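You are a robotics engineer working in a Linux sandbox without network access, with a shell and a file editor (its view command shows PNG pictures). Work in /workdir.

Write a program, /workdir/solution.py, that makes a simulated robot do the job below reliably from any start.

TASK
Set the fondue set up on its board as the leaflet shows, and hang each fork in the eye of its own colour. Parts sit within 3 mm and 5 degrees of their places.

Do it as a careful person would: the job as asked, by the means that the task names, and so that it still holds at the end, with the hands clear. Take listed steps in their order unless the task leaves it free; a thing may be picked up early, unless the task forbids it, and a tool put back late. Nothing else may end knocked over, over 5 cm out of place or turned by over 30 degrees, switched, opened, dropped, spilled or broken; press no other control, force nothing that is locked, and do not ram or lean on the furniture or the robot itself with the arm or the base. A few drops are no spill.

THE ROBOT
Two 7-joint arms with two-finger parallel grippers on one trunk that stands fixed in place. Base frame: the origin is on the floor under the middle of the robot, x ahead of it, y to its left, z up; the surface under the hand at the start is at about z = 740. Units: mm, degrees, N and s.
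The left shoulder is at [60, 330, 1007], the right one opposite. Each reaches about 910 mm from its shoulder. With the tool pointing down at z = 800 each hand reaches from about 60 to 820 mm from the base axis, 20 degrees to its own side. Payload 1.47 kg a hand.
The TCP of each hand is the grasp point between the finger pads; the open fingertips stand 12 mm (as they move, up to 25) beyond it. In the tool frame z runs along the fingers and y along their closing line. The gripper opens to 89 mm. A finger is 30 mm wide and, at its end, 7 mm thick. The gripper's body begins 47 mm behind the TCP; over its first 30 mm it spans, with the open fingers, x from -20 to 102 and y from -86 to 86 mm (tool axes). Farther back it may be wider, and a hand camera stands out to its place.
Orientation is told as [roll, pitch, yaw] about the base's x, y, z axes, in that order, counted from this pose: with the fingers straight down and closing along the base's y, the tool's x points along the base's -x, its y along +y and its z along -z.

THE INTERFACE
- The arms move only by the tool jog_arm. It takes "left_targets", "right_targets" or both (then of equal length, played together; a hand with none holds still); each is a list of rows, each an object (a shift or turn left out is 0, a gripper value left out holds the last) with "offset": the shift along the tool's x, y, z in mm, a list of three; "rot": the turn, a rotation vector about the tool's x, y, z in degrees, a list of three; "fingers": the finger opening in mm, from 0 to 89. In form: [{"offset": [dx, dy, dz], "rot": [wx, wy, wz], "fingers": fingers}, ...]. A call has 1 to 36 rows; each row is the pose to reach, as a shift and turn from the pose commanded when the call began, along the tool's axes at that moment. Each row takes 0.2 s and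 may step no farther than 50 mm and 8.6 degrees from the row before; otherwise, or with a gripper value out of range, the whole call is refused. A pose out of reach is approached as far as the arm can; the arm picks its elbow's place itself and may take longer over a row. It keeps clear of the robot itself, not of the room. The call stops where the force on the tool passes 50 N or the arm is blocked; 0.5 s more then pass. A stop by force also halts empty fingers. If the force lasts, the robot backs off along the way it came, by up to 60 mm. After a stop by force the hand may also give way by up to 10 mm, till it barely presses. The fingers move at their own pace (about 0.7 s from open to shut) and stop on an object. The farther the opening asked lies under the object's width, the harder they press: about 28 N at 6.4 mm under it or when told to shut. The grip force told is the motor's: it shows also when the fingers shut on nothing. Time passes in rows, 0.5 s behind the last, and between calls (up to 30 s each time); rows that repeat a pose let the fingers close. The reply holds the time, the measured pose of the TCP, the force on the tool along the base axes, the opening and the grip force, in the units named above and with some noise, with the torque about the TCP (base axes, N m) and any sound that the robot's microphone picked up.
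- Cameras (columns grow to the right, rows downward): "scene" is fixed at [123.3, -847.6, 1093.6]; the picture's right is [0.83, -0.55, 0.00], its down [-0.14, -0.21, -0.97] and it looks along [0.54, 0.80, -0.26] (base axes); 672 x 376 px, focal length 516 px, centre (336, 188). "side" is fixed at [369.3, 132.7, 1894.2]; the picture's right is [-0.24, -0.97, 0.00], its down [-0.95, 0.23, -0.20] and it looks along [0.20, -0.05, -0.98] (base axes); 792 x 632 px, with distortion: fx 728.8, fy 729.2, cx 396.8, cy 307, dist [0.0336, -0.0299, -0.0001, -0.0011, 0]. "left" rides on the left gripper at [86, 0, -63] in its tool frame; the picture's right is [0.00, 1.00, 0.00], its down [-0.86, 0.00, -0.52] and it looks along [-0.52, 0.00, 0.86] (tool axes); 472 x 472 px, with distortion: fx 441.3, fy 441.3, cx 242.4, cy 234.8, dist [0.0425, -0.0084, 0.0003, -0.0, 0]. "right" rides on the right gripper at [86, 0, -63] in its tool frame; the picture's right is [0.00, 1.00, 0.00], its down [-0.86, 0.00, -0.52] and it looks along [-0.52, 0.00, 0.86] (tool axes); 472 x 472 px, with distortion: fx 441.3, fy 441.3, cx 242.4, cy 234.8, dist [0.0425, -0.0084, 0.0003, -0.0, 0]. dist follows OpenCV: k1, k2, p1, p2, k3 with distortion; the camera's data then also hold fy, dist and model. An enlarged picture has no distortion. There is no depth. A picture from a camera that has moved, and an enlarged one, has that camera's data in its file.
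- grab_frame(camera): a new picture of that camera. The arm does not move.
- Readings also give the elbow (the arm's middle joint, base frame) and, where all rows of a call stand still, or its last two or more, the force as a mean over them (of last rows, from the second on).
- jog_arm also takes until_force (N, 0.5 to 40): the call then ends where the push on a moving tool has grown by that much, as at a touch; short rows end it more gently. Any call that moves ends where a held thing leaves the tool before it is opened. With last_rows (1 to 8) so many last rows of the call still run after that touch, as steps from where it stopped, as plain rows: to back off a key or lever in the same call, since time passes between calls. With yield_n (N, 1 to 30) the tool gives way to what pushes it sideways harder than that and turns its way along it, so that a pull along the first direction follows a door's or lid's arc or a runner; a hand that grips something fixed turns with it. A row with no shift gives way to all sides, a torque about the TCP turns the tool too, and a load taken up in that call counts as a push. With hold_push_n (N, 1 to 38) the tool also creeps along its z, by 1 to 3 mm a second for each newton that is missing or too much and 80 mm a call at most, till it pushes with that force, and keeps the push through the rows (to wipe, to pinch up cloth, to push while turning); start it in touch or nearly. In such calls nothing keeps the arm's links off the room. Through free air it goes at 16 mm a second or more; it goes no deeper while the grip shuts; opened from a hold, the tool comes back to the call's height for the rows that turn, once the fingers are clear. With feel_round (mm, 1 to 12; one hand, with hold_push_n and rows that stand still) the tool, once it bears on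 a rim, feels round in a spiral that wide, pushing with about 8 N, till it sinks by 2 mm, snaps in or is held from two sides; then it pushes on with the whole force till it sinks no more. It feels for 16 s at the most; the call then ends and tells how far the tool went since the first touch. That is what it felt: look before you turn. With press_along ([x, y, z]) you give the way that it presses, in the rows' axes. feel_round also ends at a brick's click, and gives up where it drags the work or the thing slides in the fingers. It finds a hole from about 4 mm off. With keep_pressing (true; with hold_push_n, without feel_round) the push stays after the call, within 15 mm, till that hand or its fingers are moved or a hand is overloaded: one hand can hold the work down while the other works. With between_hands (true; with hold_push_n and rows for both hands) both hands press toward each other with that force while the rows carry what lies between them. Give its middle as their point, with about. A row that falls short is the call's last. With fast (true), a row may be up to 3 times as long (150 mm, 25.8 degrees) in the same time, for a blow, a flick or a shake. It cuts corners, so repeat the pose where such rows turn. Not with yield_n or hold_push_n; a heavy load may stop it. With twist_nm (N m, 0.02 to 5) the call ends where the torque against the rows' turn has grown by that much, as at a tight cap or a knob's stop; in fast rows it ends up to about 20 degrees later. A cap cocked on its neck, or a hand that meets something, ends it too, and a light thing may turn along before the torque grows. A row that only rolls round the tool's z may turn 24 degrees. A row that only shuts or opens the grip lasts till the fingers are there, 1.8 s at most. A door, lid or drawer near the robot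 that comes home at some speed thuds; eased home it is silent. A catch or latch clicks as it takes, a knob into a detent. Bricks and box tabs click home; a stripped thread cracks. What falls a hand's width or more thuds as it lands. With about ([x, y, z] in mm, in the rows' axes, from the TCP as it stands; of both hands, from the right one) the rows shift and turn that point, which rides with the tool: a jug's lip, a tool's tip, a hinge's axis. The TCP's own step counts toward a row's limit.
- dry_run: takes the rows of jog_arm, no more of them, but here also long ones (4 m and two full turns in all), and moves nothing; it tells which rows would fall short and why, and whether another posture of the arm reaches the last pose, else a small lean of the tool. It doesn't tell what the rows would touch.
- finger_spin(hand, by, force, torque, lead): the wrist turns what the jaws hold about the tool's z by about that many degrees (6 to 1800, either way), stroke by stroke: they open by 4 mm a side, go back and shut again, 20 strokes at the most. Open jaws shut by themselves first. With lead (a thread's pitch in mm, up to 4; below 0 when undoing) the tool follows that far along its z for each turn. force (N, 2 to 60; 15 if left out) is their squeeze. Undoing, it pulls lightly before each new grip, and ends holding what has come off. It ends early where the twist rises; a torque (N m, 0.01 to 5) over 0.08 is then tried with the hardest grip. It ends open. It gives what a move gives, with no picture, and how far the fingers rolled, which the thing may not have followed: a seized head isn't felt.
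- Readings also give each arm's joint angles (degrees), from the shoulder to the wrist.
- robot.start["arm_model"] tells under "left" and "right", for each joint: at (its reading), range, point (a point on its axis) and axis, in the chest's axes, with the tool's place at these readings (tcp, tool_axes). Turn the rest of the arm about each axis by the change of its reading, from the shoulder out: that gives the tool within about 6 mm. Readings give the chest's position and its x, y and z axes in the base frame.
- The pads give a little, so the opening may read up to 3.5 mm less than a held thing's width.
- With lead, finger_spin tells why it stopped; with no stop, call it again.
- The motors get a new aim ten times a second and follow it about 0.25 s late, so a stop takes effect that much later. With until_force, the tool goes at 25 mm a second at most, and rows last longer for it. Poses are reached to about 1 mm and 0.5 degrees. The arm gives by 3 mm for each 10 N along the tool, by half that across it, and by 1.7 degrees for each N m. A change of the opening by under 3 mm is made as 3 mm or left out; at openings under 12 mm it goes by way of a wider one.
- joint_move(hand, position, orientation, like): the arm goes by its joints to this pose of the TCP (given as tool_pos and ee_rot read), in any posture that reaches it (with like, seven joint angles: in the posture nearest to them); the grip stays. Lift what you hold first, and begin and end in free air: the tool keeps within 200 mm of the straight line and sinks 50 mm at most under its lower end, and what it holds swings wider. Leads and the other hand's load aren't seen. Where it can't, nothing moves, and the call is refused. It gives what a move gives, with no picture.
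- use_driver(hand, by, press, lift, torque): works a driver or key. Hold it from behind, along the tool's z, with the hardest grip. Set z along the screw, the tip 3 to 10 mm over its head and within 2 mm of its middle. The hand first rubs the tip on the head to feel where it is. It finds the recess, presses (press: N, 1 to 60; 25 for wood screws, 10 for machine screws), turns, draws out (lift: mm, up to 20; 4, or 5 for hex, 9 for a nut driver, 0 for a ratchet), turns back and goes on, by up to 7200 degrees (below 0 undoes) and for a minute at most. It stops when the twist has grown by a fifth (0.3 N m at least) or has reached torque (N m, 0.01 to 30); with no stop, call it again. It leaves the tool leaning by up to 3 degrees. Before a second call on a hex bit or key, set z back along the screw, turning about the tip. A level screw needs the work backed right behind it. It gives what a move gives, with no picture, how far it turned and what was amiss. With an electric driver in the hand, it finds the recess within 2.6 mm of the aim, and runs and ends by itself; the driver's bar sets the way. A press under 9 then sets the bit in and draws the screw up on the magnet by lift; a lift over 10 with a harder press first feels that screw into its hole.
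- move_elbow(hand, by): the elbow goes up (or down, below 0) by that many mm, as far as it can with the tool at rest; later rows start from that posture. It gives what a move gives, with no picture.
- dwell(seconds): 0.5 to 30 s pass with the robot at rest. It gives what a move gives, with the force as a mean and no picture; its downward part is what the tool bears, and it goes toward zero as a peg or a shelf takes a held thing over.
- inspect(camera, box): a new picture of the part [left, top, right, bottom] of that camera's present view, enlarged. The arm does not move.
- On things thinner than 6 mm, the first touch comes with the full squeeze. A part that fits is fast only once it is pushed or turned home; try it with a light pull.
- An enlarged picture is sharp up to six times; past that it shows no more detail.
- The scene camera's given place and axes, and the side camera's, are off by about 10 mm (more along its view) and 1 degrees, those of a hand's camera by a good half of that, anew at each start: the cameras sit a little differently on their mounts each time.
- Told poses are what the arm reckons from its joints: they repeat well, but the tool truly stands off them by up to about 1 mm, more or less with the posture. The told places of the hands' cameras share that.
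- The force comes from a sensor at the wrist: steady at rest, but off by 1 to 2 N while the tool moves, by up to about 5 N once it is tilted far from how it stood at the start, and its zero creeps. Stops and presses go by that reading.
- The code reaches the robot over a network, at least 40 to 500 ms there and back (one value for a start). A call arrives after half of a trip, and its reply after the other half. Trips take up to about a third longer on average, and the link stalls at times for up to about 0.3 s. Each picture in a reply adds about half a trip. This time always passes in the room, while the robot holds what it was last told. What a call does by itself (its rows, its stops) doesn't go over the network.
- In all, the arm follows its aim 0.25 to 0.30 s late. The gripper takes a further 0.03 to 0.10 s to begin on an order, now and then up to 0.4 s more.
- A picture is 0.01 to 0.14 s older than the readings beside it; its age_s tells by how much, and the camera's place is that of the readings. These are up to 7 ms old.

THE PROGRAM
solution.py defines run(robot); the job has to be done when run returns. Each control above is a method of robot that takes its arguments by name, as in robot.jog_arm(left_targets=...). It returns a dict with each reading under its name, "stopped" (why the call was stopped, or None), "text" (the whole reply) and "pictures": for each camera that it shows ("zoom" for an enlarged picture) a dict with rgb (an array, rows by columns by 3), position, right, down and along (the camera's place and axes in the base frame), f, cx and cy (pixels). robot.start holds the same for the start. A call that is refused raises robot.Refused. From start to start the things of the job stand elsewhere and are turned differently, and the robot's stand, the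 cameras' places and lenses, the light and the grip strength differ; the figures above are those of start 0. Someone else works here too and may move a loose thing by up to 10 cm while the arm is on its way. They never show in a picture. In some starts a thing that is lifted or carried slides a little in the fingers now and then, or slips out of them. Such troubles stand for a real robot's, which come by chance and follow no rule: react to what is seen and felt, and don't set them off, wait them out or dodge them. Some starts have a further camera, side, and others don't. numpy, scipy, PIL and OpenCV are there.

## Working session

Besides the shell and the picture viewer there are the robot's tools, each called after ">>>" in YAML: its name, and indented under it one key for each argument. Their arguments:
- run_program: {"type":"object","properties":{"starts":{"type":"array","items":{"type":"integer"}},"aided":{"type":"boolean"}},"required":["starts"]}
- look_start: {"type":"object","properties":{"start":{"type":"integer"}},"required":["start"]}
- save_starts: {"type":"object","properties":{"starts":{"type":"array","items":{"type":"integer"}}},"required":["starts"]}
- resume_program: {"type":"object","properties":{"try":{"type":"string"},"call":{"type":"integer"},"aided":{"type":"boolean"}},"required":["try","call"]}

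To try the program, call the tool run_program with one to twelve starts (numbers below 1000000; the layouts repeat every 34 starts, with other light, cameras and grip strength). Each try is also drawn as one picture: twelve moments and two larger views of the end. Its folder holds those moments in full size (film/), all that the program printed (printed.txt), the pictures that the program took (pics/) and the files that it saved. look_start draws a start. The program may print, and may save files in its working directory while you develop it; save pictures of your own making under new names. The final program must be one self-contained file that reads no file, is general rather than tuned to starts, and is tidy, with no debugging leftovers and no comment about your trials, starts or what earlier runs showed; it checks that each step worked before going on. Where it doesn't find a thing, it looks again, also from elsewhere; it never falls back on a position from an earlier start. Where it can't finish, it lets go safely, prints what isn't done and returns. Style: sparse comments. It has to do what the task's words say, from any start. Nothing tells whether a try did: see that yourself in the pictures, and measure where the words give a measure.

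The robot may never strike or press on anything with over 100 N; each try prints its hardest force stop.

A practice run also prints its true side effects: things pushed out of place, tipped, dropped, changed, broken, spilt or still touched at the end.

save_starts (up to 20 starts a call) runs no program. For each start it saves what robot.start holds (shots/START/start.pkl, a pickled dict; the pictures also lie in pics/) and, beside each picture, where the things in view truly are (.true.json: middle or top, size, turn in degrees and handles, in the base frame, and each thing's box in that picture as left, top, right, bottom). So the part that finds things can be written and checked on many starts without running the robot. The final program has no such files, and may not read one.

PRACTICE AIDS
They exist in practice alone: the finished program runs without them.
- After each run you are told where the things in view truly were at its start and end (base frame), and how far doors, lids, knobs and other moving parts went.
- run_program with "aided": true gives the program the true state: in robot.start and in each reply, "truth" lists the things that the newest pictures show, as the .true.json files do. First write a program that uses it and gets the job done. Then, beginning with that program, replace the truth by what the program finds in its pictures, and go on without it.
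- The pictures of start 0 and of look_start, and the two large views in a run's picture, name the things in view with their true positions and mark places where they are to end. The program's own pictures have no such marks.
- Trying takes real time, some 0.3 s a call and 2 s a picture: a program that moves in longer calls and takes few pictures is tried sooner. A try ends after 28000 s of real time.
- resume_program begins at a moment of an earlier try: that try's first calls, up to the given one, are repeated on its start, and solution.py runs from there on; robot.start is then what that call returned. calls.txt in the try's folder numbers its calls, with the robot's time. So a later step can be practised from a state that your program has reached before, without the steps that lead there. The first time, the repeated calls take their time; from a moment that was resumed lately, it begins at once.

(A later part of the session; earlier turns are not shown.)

View /workdir/dev/m_ends2.png

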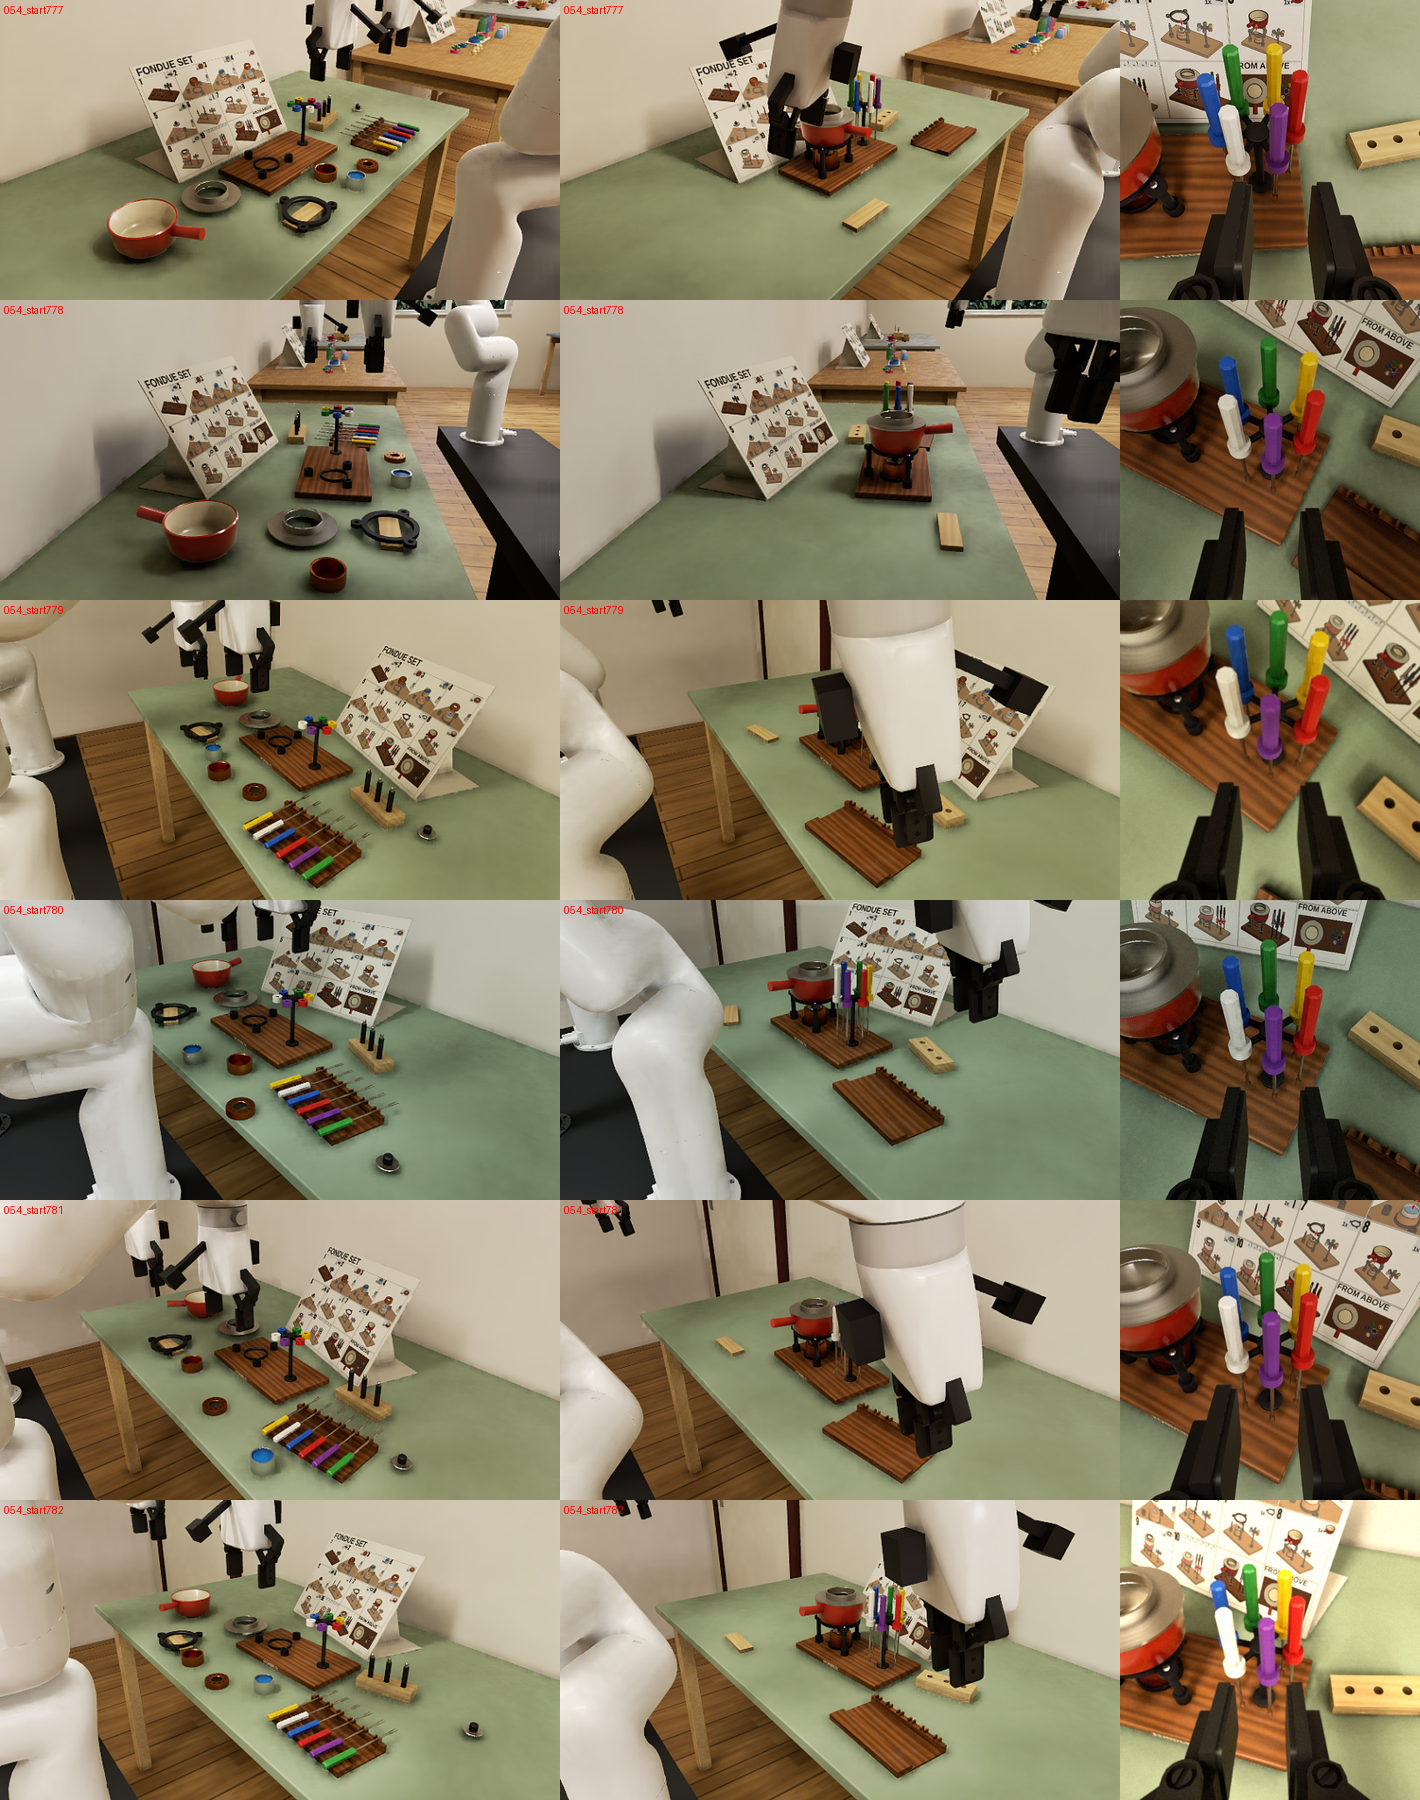

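View /workdir/dev/m_777.png

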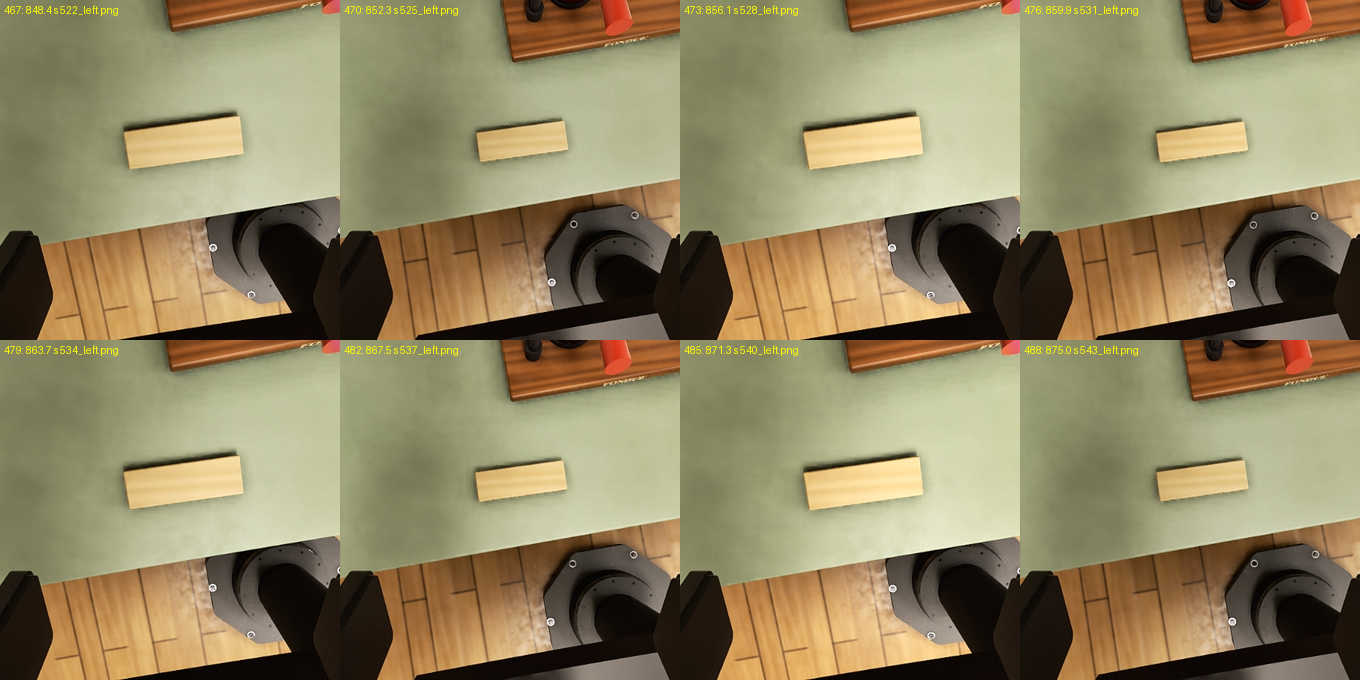

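View /workdir/dev/m_mis.png

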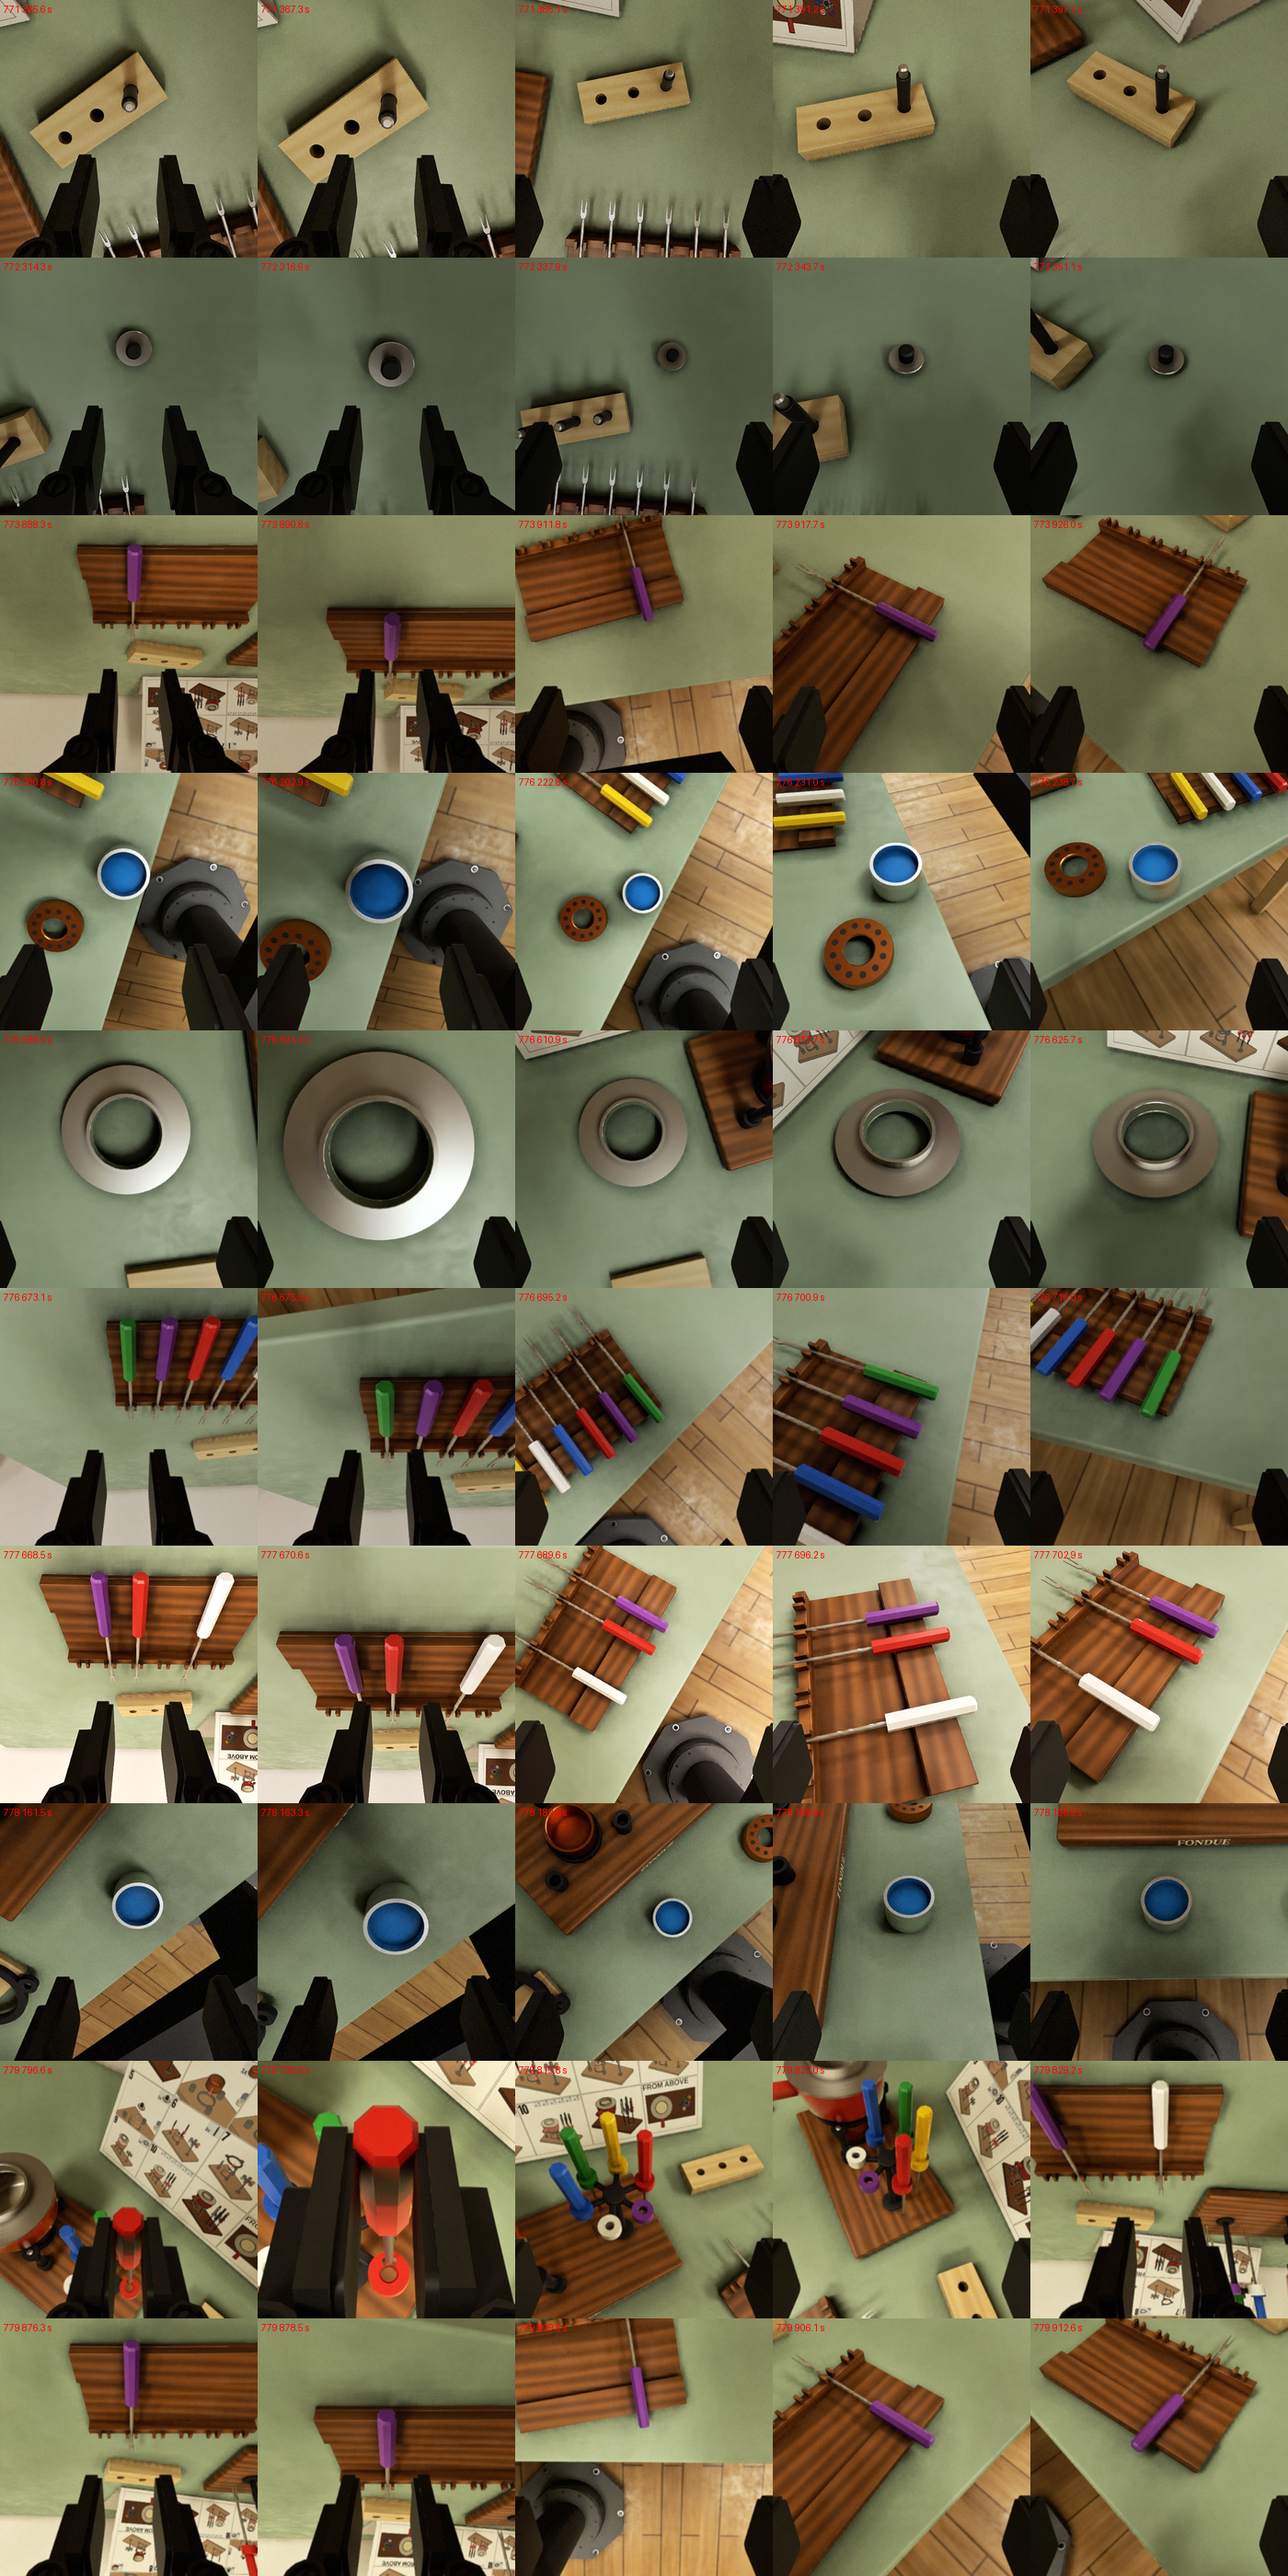

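```bash
cd /workdir && grep -n "SLAT\|def best_painted\|PALE\|def white_balance" src/*.py; sed -n '/^def best_painted/,/^def /p' src/*.py; sed -n '/^def white_balance/,/^def /p' src/*.py; ls dev; ls runs/054_start777/pics | tail -8
```

```text
src/c_vision.py:427:def best_painted(views, shape, pose, stages, least_x=0.0):
src/c_vision.py:443:def white_balance(view):
src/d_shapes.py:77:SLAT_TOP = np.vstack([segment((-60, y, 12), (60, y, 12), 12) for y in (13, -13)])
src/d_shapes.py:78:SLAT = Shape(  # the ring is laid out on it
src/d_shapes.py:80:    paint=[("pale", SLAT_TOP), ("not table", SLAT_TOP), ("not pale", SLAT_TOP * (1.25, 2, 1)),
src/f_job.py:256:        slat, score = best_painted(views, SLAT, shift(*near[:2, 3], TABLE), stages, self.brink + 15)
src/f_job.py:809:        slat = Thing("slat", Kind(SLAT, 63, (0, 12), 12, 0, grips, []), inverse(self.board) @ self.slat, looks=SLAT)
def best_painted(views, shape, pose, stages, least_x=0.0):
    """The level pose near this one whose paint agrees best, and how well; a stage is (spans, steps) in x, y and yaw."""
    for spans, steps in stages:
        grid = itertools.product(*[np.arange(-span, span + 1, step) for span, step in zip(spans, steps)])
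        poses = swings(pose, pose, np.array([(x, y, 0, 0, 0, yaw) for x, y, yaw in grid], float))
        poses[:, 0, 3] = np.maximum(poses[:, 0, 3], least_x)
        scores = np.concatenate([paint_score(views, poses[i:i + 8000], shape) for i in range(0, len(poses), 8000)])
        pose = poses[scores.argmax()]
    return pose, scores.max()


def viewpoint(target, attitude, distance):
def white_balance(view):
    """Gains that give the table, which fills most of the view, its usual green."""
    middle = np.median(view.rgb[:280].reshape(-1, 3), 0)
    return np.float32(np.clip(np.array([0.86, 1, 0.72]) * middle[1] / middle, 0.8, 1.25))


def table_edge(views):
a1.py
a2.py
a3.py
a3.txt
a4.py
a5.py
a5a.txt
a5b.txt
a6.py
a7.py
a8.py
b1.py
b10.py
b11.py
b12.py
b2.py
b3.py
b4.py
b5.py
b6.py
b7.py
b8.py
b9.py
cal.pkl
cal_009_start30.pkl
cal_011_start2.pkl
cal_011_start22.pkl
cal_011_start3.pkl
cal_011_start4.pkl
cal_011_start6.pkl
cal_011_start8.pkl
chk.py
end11.txt
end12.txt
ends.py
f0.pkl
f1.pkl
final_v10.py
final_v11.py
final_v12.py
final_v13.py
final_v9.py
fn.pkl
fo.pkl
forks.pkl
forks2.pkl
forks2s.pkl
forkss.pkl
g0.py
g1.npy
g1.py
g2.py
g3.py
held.pkl
heldall.pkl
hook.py
kin0.py
kin1.py
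leaf.py
lg.py
m.png
m1.png
m_777.png
m_ends.png
m_ends2.png
m_mis.png
mapp.py
mc0.pkl
mc0.py
mc1.pkl
mc1.py
mca0.txt
mca1.txt
mcb0.txt
mcb1.txt
mcc0.txt
mcc1.txt
mcr_a_0.pkl
mcr_a_1.pkl
mcr_b_0.pkl
mcr_b_1.pkl
mis.py
mont.py
o1.txt
o17.txt
o18.txt
o2.txt
off.py
p1.py
p2.py
p3.py
p4.py
p5.py
p6.py
p7.py
p8.pkl
p8.py
p9.py
potc.pkl
potp.pkl
potpaint.pkl
potviews.pkl
q1.py
q10.py
q2.py
q3.py
q4.py
q5.py
q6.py
q7.py
q8.py
q8a.txt
q8b.txt
q9.py
r1.py
r2.py
r3.py
r3a.pkl
r3b.pkl
r4.py
r5.py
rodsA.pkl
rodsA_s.pkl
rodsB.pkl
rodsB_s.pkl
s1.py
s2.py
s3.py
s4.py
s5.py
s6.py
showlog.py
solution_025.py
span.py
src_v1
src_v10
src_v11
src_v12
src_v13
src_v2
src_v3
src_v4
src_v5
src_v6
src_v7
src_v8
src_v9
t10.py
t11.py
t6.py
t7.py
t7a.txt
t7b.txt
t8.py
t8a.txt
t9.py
tol.py
v0.py
v1.py
v10.py
v11.py
v12.py
v13.py
v14.py
v15.py
v16.py
v17.py
v18.py
v19.py
v2.py
v3.py
v4.py
v5.py
v6.py
v7.py
v8.out
v8.py
v9.py
vt.py
w1.py
w10.py
w11.pkl
w11.py
w11a.txt
w12.py
w13.py
w13a.txt
w14.py
w15.py
w16.py
w17.py
w18.py
w19.py
w2.py
w3.py
w4.py
w5.py
w6.py
w7.py
w8.py
w9.py
x1.py
x10.py
x11.py
x12.py
x13.py
x14.py
x2.py
x3.py
x4.py
x5.py
x6.py
x7.py
x8.py
x9.py
xbase.py
y1.py
y10.py
y11.py
y12.py
y13.py
y14.py
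y15.py
y16.py
y17.py
y18.py
y19.py
y2.py
y20.py
y21.py
y22.py
y3.py
y4.py
y5.py
y6.py
y7.py
y8.py
y9.py
z1.py
z2.py
534_left.json
534_left.png
537_left.json
537_left.png
540_left.json
540_left.png
543_left.json
543_left.png
```

```bash
cd /workdir && cat src/c_vision.py
```

```text
# ---------------------------------------------------------------- vision

CAMERA = shift(86, 0, -63) @ turn("y", -31.11) @ turn("z", 90)
UNSEEN = 0.3  # the score of an edge point that a picture does not show


def ramp(values, zero, one):
    return np.clip((values - zero) / (one - zero), 0, 1)


def sample(image, pixels, mode=cv2.INTER_LINEAR):
    flat = np.float32(pixels).reshape(-1, 2)
    padded = np.resize(flat, (-(-len(flat) // 512) * 512 or 512, 2)).reshape(-1, 512, 2)
    values = cv2.remap(image, padded, None, mode, borderMode=cv2.BORDER_REPLICATE)
    return values.reshape(-1, *image.shape[2:])[:len(flat)].reshape(*pixels.shape[:-1], *image.shape[2:])


def circle(radius, z, count, x=0.0, y=0.0):
    angles = 2 * np.pi * (np.arange(count) + 0.5) / count
    return np.c_[x + radius * np.cos(angles), y + radius * np.sin(angles), np.full(count, z)]


def segment(a, b, count):
    return np.array(a) + np.subtract(b, a) * ((np.arange(count) + 0.5) / count)[:, None]


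def flanks(core, along, radius, eye):
    """The two outlines of a round rod with these points and directions of its core."""
    across = np.cross(along, eye - core)
    share = radius / np.maximum(length(across), radius)[:, None]
    front = core + radius * share * np.cross(unit(across), along)
    return [front + side * radius * np.sqrt(1 - share ** 2) * unit(across) for side in (1, -1)]


@dataclass
class Shape:
    """What a thing looks like, in its own frame."""

    rims: list = field(default_factory=list)  # (radius, z, x, y) of circles about z
    lines: list = field(default_factory=list)  # (from, to)
    tubes: list = field(default_factory=list)  # (inner, outer, low, high, x, y) of solids that hide things
    walls: list = field(default_factory=list)  # (radius, from, to) of cylinders, which are seen in profile
    paint: list = field(default_factory=list)  # (colour, points); the first patch is centred, and leads a search
    reach: float = 0.0  # how far out the features lie that show its turn; 0 if it is round
    period: float = 360.0
    contrast: float = 1.0  # the share of its edges that can be expected to show

    @cached_property
    def bare(self):
        """The same without the ground round it."""
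        return replace(self, paint=[patch for patch in self.paint if patch[0] not in ("table", "ground")])

    def joined(self, other, pose):
        """The edges of this shape with those of another that stands upright at the pose."""
        def at(middle):
            return apply(pose, [(*(middle or (0, 0)), 0)])[0, :2]

        up = pose[2, 3]
        return Shape(
            self.rims + [(radius, z + up, *at(middle)) for radius, z, *middle in other.rims],
            self.lines + [apply(pose, line) for line in other.lines],
            self.tubes + [(a, b, low + up, high + up, *at(middle)) for a, b, low, high, *middle in other.tubes],
            self.walls + [(radius, *apply(pose, ends)) for radius, *ends in other.walls],
            reach=self.reach)

    def hides(self, points, eye):
        behind = np.zeros(len(points), bool)
        rays = eye - points
        rise = np.where(np.abs(rays[:, 2]) < 1e-6, 1e-6, rays[:, 2])
        for inner, outer, low, high, *middle in self.tubes:
            ends = np.clip((np.array([[low + 0.3], [high - 0.3]]) - points[:, 2]) / rise, 0, 1)
            near, far = ends.min(0), ends.max(0)
            start, step = points[:, :2] - (middle or (0, 0)), rays[:, :2]
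            closest = np.clip(-(start * step).sum(1) / ((step ** 2).sum(1) + 1e-9), near, far)
            radii = [length(start + step * share[:, None]) for share in (closest, near, far)]
            behind |= (far > near) & (radii[0] < outer - 0.15) & (np.maximum(radii[1], radii[2]) > inner + 0.15)
        return behind

    def outline(self, eye, spacing):
        """Points on the edges that are seen from the eye, and the edges' directions there."""
        lines, points, tangents = list(self.lines), [], []
        for radius, z, *middle in self.rims:
            count = int(np.clip(2 * np.pi * radius / spacing, 12, 120))
            points.append(circle(radius, z, count, *middle))
            tangents.append(np.cross((0, 0, 1), circle(1, 0, count)))
        for radius, *ends in self.walls:
            lines += flanks(np.array(ends), unit(np.subtract(*ends)), radius, eye)
        for a, b in lines:
            way = np.subtract(b, a)
            seen = length(np.cross(way, unit(eye - a)))
            points.append(segment(a, b, int(np.clip(seen / spacing, 1, 30))))
            tangents.append(np.tile(unit(way), (len(points[-1]), 1)))
        points, tangents = np.vstack(points), np.vstack(tangents)
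        visible = ~self.hides(points, eye)
        return points[visible], tangents[visible]


@dataclass
class Balls:
    """An arm, as something that is in the way of a camera."""

    balls: np.ndarray

    def hides(self, points, eye):
        return (segment_gaps(self.balls[:, None, :3], points, eye) < self.balls[:, 3:]).any(0)


@dataclass
class Backdrop:
    """Points on edges behind a thing; what is in line with them cannot be told from them."""

    points: np.ndarray

    def hides(self, points, eye):
        return (unit(points - eye) @ unit(self.points - eye).T).max(1) > np.cos(0.006)


def hidden(points, camera, others):
    """Which points the others, each a (shape, pose), hide from the camera."""
    masks = [other.hides(apply(inverse(pose), points), (inverse(pose) @ camera)[:3, 3]) for other, pose in others]
    return np.any(masks + [np.zeros(len(points), bool)], 0)


class View:
    """One picture of a hand's camera."""

    def __init__(self, picture, hand):
        axes = Rotation.from_matrix(np.transpose([picture[key] for key in ("right", "down", "along")]))
        self.hand, self.gap = hand, hand.gap
        self.tool = frame(hand.pose[:3, 3], axes.as_matrix() @ CAMERA[:3, :3].T)
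        self.focus, self.centre = picture["f"], np.float32([picture["cx"], picture["cy"]]) - 0.5
        self.distortion = picture.get("dist", (0, 0))[:2]
        self.rgb = np.float32(picture["rgb"]) / 255
        self.size = np.float32(self.rgb.shape[1::-1])
        self.lab = cv2.GaussianBlur(cv2.cvtColor(self.rgb, cv2.COLOR_RGB2Lab), (0, 0), 0.8)
        self.maps = {}

    @property
    def camera(self):
        return self.tool @ CAMERA @ self.hand.mount

    def pixels(self, points):
        """Pixels of points in the camera's frame."""
        flat = points[..., :2] / np.maximum(points[..., 2:], 1)
        square = np.minimum(flat[..., :1] ** 2 + flat[..., 1:] ** 2, 1)
        return flat * (self.focus * (1 + square * (self.distortion[0] + self.distortion[1] * square))) + self.centre

    def project(self, points):
        return self.pixels(apply(inverse(self.camera), points))

    def ground(self, pixels, z):
        rays = np.c_[(pixels - self.centre) / self.focus, np.ones(len(pixels))] @ self.camera[:3, :3].T
        return self.camera[:3, 3] + rays * (z - self.camera[2, 3]) / np.minimum(rays[:, 2:], -0.4)

    @property
    def middle(self):
        """The spot of the table in the middle of the picture."""
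        return frame(self.ground(self.size[None] / 2, TABLE)[0])

    def grain(self, pose):
        """Millimetres to a pixel at this pose."""
        return length(pose[:3, 3] - self.camera[:3, 3]) / self.focus

    @property
    def finger_depth(self):
        key = self.hand.mount.tobytes()
        if key not in self.maps:
            self.maps[key] = self.cast_fingers(CAMERA @ self.hand.mount)
        return self.maps[key]

    def cast_fingers(self, mount):
        grid = np.stack(np.meshgrid(*[np.arange(0, n, 2.0) for n in self.size]), -1)
        rays = np.dstack([(grid - self.centre) / self.focus, np.ones(grid.shape[:2])]) @ mount[:3, :3].T
        tip, half, depth = fingertip(self.gap), self.gap / 2, np.full(grid.shape[:2], 1e4, np.float32)
        for side, (thick, end) in itertools.product((1, -1), ((9, tip + 1), (15, tip - 12), (30, tip - 36))):
            corners = np.array([(-16, side * (half - 0.3), -50), (16.5, side * (half + thick), end)])
            hits = (corners[:, None, None] - mount[:3, 3]) / (rays + 1e-9)
            enter, leave = hits.min(0).max(-1), hits.max(0).min(-1)
            depth = np.where((enter < leave) & (enter < depth), np.float32(enter), depth)
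        return cv2.erode(depth, np.ones((3, 3)))

    def shows(self, points, pixels):
        inside = (np.minimum(pixels, self.size - 1 - pixels).min(-1) > 3) & (points[..., 2] > 20)
        return inside & (points[..., 2] < sample(self.finger_depth, pixels / 2, cv2.INTER_NEAREST) + 1)

    @cached_property
    def colours(self):
        rgb = cv2.GaussianBlur(self.rgb, (0, 0), 1) * self.hand.balance
        hue, purity, value = cv2.split(cv2.cvtColor(rgb, cv2.COLOR_RGB2HSV))
        value = value / np.percentile(value[:len(value) * 3 // 5], 60)

        def tint(middle, width, least, most=1.0):
            near = ramp(np.abs(wrap(hue - middle)), 1.4 * width, 0.8 * width) * ramp(value, 0.15, 0.3)
            return near * ramp(purity, least - 0.12, least + 0.05) * ramp(purity, most + 0.13, most)

        maps = {"red": tint(3, 12, 0.52), "yellow": tint(54, 10, 0.68), "green": tint(118, 24, 0.45),
                "blue": tint(216, 24, 0.3), "purple": tint(290, 35, 0.28), "wood": tint(28, 20, 0.33),
                "pale": tint(52, 15, 0.26, 0.55) * ramp(value, 0.5, 0.8), "table": tint(102, 32, 0.16, 0.4),
                "paper": ramp(purity, 0.3, 0.18) * ramp(value, 0.7, 0.95), "dark": ramp(value, 0.62, 0.42),
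                "white": ramp(purity, 0.23, 0.16) * ramp(value, 0.85, 1.15)}
        maps["paper"] *= 1 - maps["table"]
        smooth = ramp(cv2.GaussianBlur(length(self.edge_field(0)), (0, 0), 3), 0.3, 0.12)
        maps["ground"] = np.maximum(maps["table"] * smooth, maps["wood"])
        return {name: np.uint8(255 * values) for name, values in maps.items()}

    def edge_field(self, blur):
        """Edge directions as doubled angles, weighed by contrast."""
        if blur not in self.maps:
            if blur:
                self.maps[blur] = cv2.GaussianBlur(self.edge_field(0), (0, 0), blur) * float(np.hypot(1, blur / 1.8))
            else:
                gx, gy = (cv2.Sobel(self.lab, -1, i, 1 - i, scale=1 / 8) for i in (1, 0))
                power = (gx * gx + gy * gy).sum(-1, keepdims=True) + 2.0 ** 2
                self.maps[0] = np.dstack([(gx * gx - gy * gy).sum(-1), 2 * (gx * gy).sum(-1)]) / power
        return self.maps[blur]

    def facing(self, shape, pose, spacing):
        """The shape's edge points that face this camera, in the shape's frame."""
        return shape.outline((inverse(pose) @ self.camera)[:3, 3], spacing * self.grain(pose))

    def outline(self, shape, pose, others=(), spacing=4.0):
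        """The shape's edge points that this picture shows."""
        points, tangents = self.facing(shape, pose, spacing)
        seen = apply(inverse(self.camera) @ pose, points)
        keep = self.shows(seen, self.pixels(seen)) & ~hidden(apply(pose, points), self.camera, others)
        return points[keep], tangents[keep], keep.sum() / max(len(keep), 1)

    def normals(self, relative, points, tangents):
        seen = apply(relative, points)
        pixels = self.pixels(seen)
        along = unit(self.pixels(seen + 0.2 * tangents @ np.swapaxes(relative[..., :3, :3], -1, -2)) - pixels)
        return seen, pixels, along[..., ::-1] * np.float32((-1, 1))

    def edge_score(self, poses, points, tangents, step=0.0):
        """For each pose: how well the points lie on edges of their own direction, within about the step."""
        if not len(points):
            return np.zeros(len(poses))
        seen, pixels, normal = self.normals(np.float32(inverse(self.camera) @ poses), points, tangents)
        values = sample(self.edge_field(round(0.5 * step / self.grain(poses[len(poses) // 2]))), pixels)
        x, y = normal[..., 0], normal[..., 1]
        agree = np.minimum(values[..., 0] * (x * x - y * y) + values[..., 1] * 2 * x * y, 1)
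        return np.where(self.shows(seen, pixels), agree, UNSEEN).mean(-1)

    def evidence(self, shape, pose, others=(), step=0.25, par=UNSEEN):
        """How many edge points bear out the pose, less those that gainsay it; what it hides counts nothing."""
        points, tangents, _ = self.outline(shape, pose, others)
        return len(points) * (self.edge_score(pose[None], points, tangents, step)[0] - par)

    def paint_scores(self, poses, paint):
        """For each pose and patch of paint: how many of its points have the colour, and how many are shown."""
        relative, hits, counts = np.float32(inverse(self.camera) @ poses), [], []
        for colour, points in paint:
            seen = np.float32(apply(relative, points))
            pixels = self.pixels(seen)
            shown = self.shows(seen, pixels)
            values = sample(self.colours[colour.split()[-1]], pixels) / np.float32(255)
            hits.append(((1 - values if colour.startswith("not") else values) * shown).mean(-1))
            counts.append(shown.mean(-1))
        return np.array(hits), np.array(counts)

    def edge_points(self, relative, points, tangents, window):
        """Where the nearest strong edges cross the points' normals: pixels, normals and weights."""
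        _, pixels, normal = self.normals(relative, points, tangents)
        steps = np.arange(-window - 1, window + 1.01, 0.5)
        profiles = sample(self.lab, pixels[:, None] + normal[:, None] * steps[:, None], cv2.INTER_CUBIC)
        slope, steps = length(profiles[:, 2:] - profiles[:, :-2]), steps[2:-2]
        before, here, after = slope[:, :-2], slope[:, 1:-1], slope[:, 2:]
        merit = np.sqrt(here) * ((here >= after) & (here > before)) * np.exp(-(steps / window) ** 2 * 1.5)
        pick = np.arange(len(points)), merit.argmax(1)
        bend = np.minimum(before[pick] - 2 * here[pick] + after[pick], -1e-6)
        moves = steps[pick[1]] + np.clip(0.25 * (before[pick] - after[pick]) / bend, -0.5, 0.5)
        return pixels + normal * moves[:, None], normal, (merit[pick] > 0) * ramp(here[pick], 1, 6)


def paint_score(views, poses, shape):
    hits, counts = np.sum([view.paint_scores(poses, shape.paint) for view in views], 0)
    return (hits / np.maximum(counts, 0.6)).mean(0)


def adjust(views, shape, arrange, spread, others=(), windows=(4, 2.5, 1.5)):
    """Fits numbers to the edges. arrange(numbers) gives the shape's pose and a correction of the camera."""
    numbers, spread = np.zeros(len(spread)), np.maximum(spread, 1e-4)
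    for window in windows:
        pose, correction = arrange(numbers)
        matches = []
        for view in views:
            points, tangents, _ = view.outline(shape, pose, others)
            if len(points):
                relative = inverse(view.camera @ correction) @ pose
                matches.append((view, points, *view.edge_points(relative, points, tangents, window)))
        if not matches:
            break

        def misses(trial):
            pose, correction = arrange(trial)
            return np.concatenate([((view.pixels(apply(inverse(view.camera @ correction) @ pose, points)) - goal)
                                    * normal).sum(1) for view, points, goal, normal, _ in matches])

        weights = np.concatenate([match[-1] for match in matches])
        for _ in range(4):
            miss = misses(numbers)
            slopes = np.transpose([misses(numbers + 0.01 * axis) - miss for axis in np.eye(len(spread))]) / 0.01
            trust = 0.2 * weights / (1 + (miss / (0.3 * window)) ** 2)
            normal_matrix = slopes.T @ (slopes * trust[:, None]) + np.diag(spread ** -2.0)
            numbers = numbers - np.linalg.solve(normal_matrix, slopes.T @ (trust * miss) + numbers / spread ** 2)
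    return numbers


@dataclass
class Sighting:
    pose: np.ndarray
    edges: float
    paint: float
    share: float

    @property
    def quality(self):
        return (self.edges + self.paint) / 2 * min(1, 0.4 + self.share)


def swings(pivot, pose, sixes):
    """The pose moved by each of the sixes, in the pivot's frame."""
    return pivot @ nudge(sixes) @ inverse(pivot) @ pose


def refine(views, shape, pose, spread, pivot, others=()):
    six = adjust(views, shape, lambda six: (swings(pivot, pose, six), np.eye(4)), spread, others)
    return swings(pivot, pose, six)


def judge(view, shape, pose, others=()):
    points, tangents, share = view.outline(shape, pose, others)
    edges = view.edge_score(pose[None], points, tangents)[0] / shape.contrast
    if not shape.paint:
        return Sighting(pose, edges, 1.0, share)
    hits, counts = view.paint_scores(pose[None], shape.paint)
    return Sighting(pose, edges, hits.sum() / max(counts.sum(), 0.5), share)


def track(view, shape, pose, span, spread, pivot=None, others=(), lever=None):
    """The best pose within the span of the given one, fitted as freely as the spread allows."""
    pivot = shift(*pose[:3, 3]) if pivot is None else pivot
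    span = np.array(span, float)
    scale = np.r_[1, 1, 1, np.full(3, np.radians(1) * (lever or shape.reach or 1))]
    step = max(1.2 * view.grain(pose), (np.prod((2 * span * scale)[span > 0]) / 2500) ** (1 / max(1, (span > 0).sum())))
    while span.any():
        points, tangents, _ = view.outline(shape, pose, others)
        thin = max(1, len(points) // 90)
        counts = np.ceil(span * scale / step).astype(int)
        sixes = np.array(list(itertools.product(*[np.linspace(-s, s, 2 * n + 1) for s, n in zip(span, counts)])))
        poses = swings(pivot, pose, sixes)
        scores = view.edge_score(poses, points[::thin], tangents[::thin], step)
        if shape.paint:
            scores = scores + 0.5 * paint_score([view], poses, shape)
        pose = poses[(scores - 0.03 * length(sixes / np.maximum(span, 1e-6))).argmax()]
        span, step = (span > 0) * 1.5 * step / scale * (step > 2.5 * view.grain(pose)), step / 3
    return judge(view, shape, refine([view], shape, pose, spread, pivot, others), others)


def level(shape, distance, angle, rise=0.0):
    return np.array([distance, distance, rise, 0, 0, angle if shape.reach else 0])


def search(view, shape, rest, count, taken=(), near=None):
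    """Sightings of the shape outside the taken prisms, anywhere or near a point; rest is how it lies at x = y = 0."""
    height = apply(rest, shape.paint[0][1])[:, 2].mean()
    corners = view.ground(np.array([(0, 0), (0, 1), (1, 0), (1, 1)]) * view.size, height)[:, :2]
    low, high = (corners.min(0), corners.max(0)) if near is None else (near[:2] - 24, near[:2] + 24)
    step = max(2.0, np.sqrt(np.prod(high - low)) / 170)
    grid = np.stack(np.meshgrid(*[np.arange(a, b, step) for a, b in zip(low, high)]), -1).reshape(-1, 2)
    grid = grid[room_gaps(np.c_[grid, np.full(len(grid), rest[2, 3] + 5)], 0, taken) > 3]
    places = np.tile(np.eye(4), (len(grid), 1, 1))
    places[:, :2, 3] = grid
    places = places[view.paint_scores(places @ rest, shape.paint[:1])[0][0] > 0.3]
    if not len(places):
        return []
    places = places[::len(places) // 6000 + 1]
    turns = np.array([turn("z", yaw) @ rest for yaw in np.arange(0, shape.period if shape.reach else 1, 12)])
    poses = (places[:, None] @ turns).reshape(-1, 4, 4)
    scores = np.concatenate([paint_score([view], poses[i:i + 8000], shape) for i in range(0, len(poses), 8000)])
    best = np.argsort(-scores)[:4000]
    points, tangents = shape.outline(apply(inverse(rest), [(0, 0, TABLE + 2000)])[0], 3.0)
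    thin = max(1, len(points) // 60)
    poses = poses[best]
    scores = scores[best] + 0.7 * view.edge_score(poses, points[::thin], tangents[::thin], step)
    sightings = []
    while len(sightings) < count and scores.max() > 0.5:
        pose = poses[scores.argmax()]
        sightings.append(track(view, shape, pose, level(shape, 6, 8), level(shape, 5, 5)))
        alike = np.abs(poses[:, :3, :3] - pose[:3, :3]).max((1, 2)) < 0.7
        scores[(length(poses[:, :2, 3] - pose[:2, 3]) < 18) & alike] = 0
    return sightings


def locate(views, shape, pose, centre, rise, others):
    """Fits a pose to views from several sides, free in all ways; rise is how far up the first view's ray it may be."""
    random, pivot = np.random.default_rng(0), shift(z=centre)
    ray = (views[0].camera - pose @ pivot)[:3, 3]
    poses = np.tile(pose, (9000, 1, 1))
    poses[:, :3, 3] += np.outer(rise * (random.exponential(size=len(poses)) - 0.3), ray / ray[2])
    for step, swing in ((7, 24), (5, 12), (3, 6), (1.5, 3)):
        sixes = random.normal(size=(len(poses), 6)) * np.repeat((step, swing), 3) * random.random((len(poses), 1))
        poses = poses @ pivot @ nudge(sixes) @ inverse(pivot)
        scores = 0.7 * paint_score(views, poses, shape) - np.maximum(0, TABLE + 3 - (poses @ pivot)[:, 2, 3]) / 20
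        for view in views:
            points, tangents = view.facing(shape, pose, 5)
            thin = max(1, len(points) // 45)
            scores += view.edge_score(poses, points[::thin], tangents[::thin], step) / len(views)
        poses = np.repeat(poses[np.argsort(-scores)[:20]], 150, 0)
        pose = poses[0]
    return refine(views, shape, pose, (3, 3, 3, 3, 3, 3), pose @ pivot, others)


def agreement(views, shape, pose, others=()):
    """How well all the pictures together bear out the shape at this pose."""
    outlines = [(view, *view.outline(shape, pose, others)) for view in views]
    shown = [(view.edge_score(pose[None], points, tangents, 3)[0], len(points), share)
             for view, points, tangents, share in outlines if share > 0.3]
    if not shown:
        return Sighting(pose, 0.0, 0.0, 0.0)
    edges, weights, shares = np.transpose(shown)
    paint = paint_score(views, pose[None], shape)[0]
    return Sighting(pose, np.average(edges, weights=weights) / shape.contrast, paint, shares.sum())


def best_painted(views, shape, pose, stages, least_x=0.0):
    """The level pose near this one whose paint agrees best, and how well; a stage is (spans, steps) in x, y and yaw."""
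    for spans, steps in stages:
        grid = itertools.product(*[np.arange(-span, span + 1, step) for span, step in zip(spans, steps)])
        poses = swings(pose, pose, np.array([(x, y, 0, 0, 0, yaw) for x, y, yaw in grid], float))
        poses[:, 0, 3] = np.maximum(poses[:, 0, 3], least_x)
        scores = np.concatenate([paint_score(views, poses[i:i + 8000], shape) for i in range(0, len(poses), 8000)])
        pose = poses[scores.argmax()]
    return pose, scores.max()


def viewpoint(target, attitude, distance):
    """The pose of a tool with this attitude that has the target in plain view of its camera."""
    return frame(target, attitude[:3, :3]) @ frame(-apply(CAMERA, [(0, -0.1 * distance, distance)])[0])


def white_balance(view):
    """Gains that give the table, which fills most of the view, its usual green."""
    middle = np.median(view.rgb[:280].reshape(-1, 3), 0)
    return np.float32(np.clip(np.array([0.86, 1, 0.72]) * middle[1] / middle, 0.8, 1.25))


def table_edge(views):
    """The x of the nearest line that lies mostly on the table."""
    lines = np.array([shift(x, 0, TABLE) for x in range(200, 480, 4)])
    paint = [("table", segment((0, -500, 0), (0, 500, 0), 50))]
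    hits, counts = np.sum([view.paint_scores(lines, paint) for view in views], 0)[:, 0]
    return lines[np.argmax(hits > 0.5 * counts + 0.05), 0, 3]


def calibrate(views, shape, poses, guess):
    """The correction of the camera's mount and the shape's pose that agree with all views; also the misfit."""
    spread = np.array([8, 8, 8, 0.8, 0.8, 0.8, 20, 20, 3])
    points = [view.outline(shape, pose, spacing=12)[0] for view, pose in zip(views, poses)]
    goals = [view.project(apply(pose, own)) for view, pose, own in zip(views, poses, points)]

    def arrange(numbers):
        return guess @ standing(numbers[6], numbers[7], 0, numbers[8]), nudge(numbers[:6])

    def misses(numbers):
        pose, correction = arrange(numbers)
        return np.concatenate([view.pixels(apply(inverse(view.camera @ correction) @ pose, own)) - goal
                               for view, own, goal in zip(views, points, goals)]).ravel()

    rough = least_squares(lambda x: np.r_[0.1 * misses(x), x / spread], np.zeros(9), diff_step=1e-3).x
    fine = adjust(views, shape, lambda x: arrange(rough + x), spread, windows=(4, 3, 2, 1.5, 1.5))
    return (*arrange(rough + fine), np.sqrt(np.mean(misses(rough) ** 2)))


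def squint(views, distance):
    """A turn of the camera about what it sees at this distance that centres it between the open fingers."""
    asides = []
    for view in map(copy, views):
        view.maps = {view.hand.mount.tobytes(): np.full_like(view.finger_depth, 1e4)}
        pose = track(view, FINGERTIPS, view.tool, (4, 4, 4, 0, 0, 0), (4, 4, 4, 0, 0, 0)).pose
        asides.append((inverse(view.tool) @ pose)[1, 3])
    return shift(z=distance) @ turn("y", np.degrees(np.median(asides) / (distance - 130))) @ shift(z=-distance)
```

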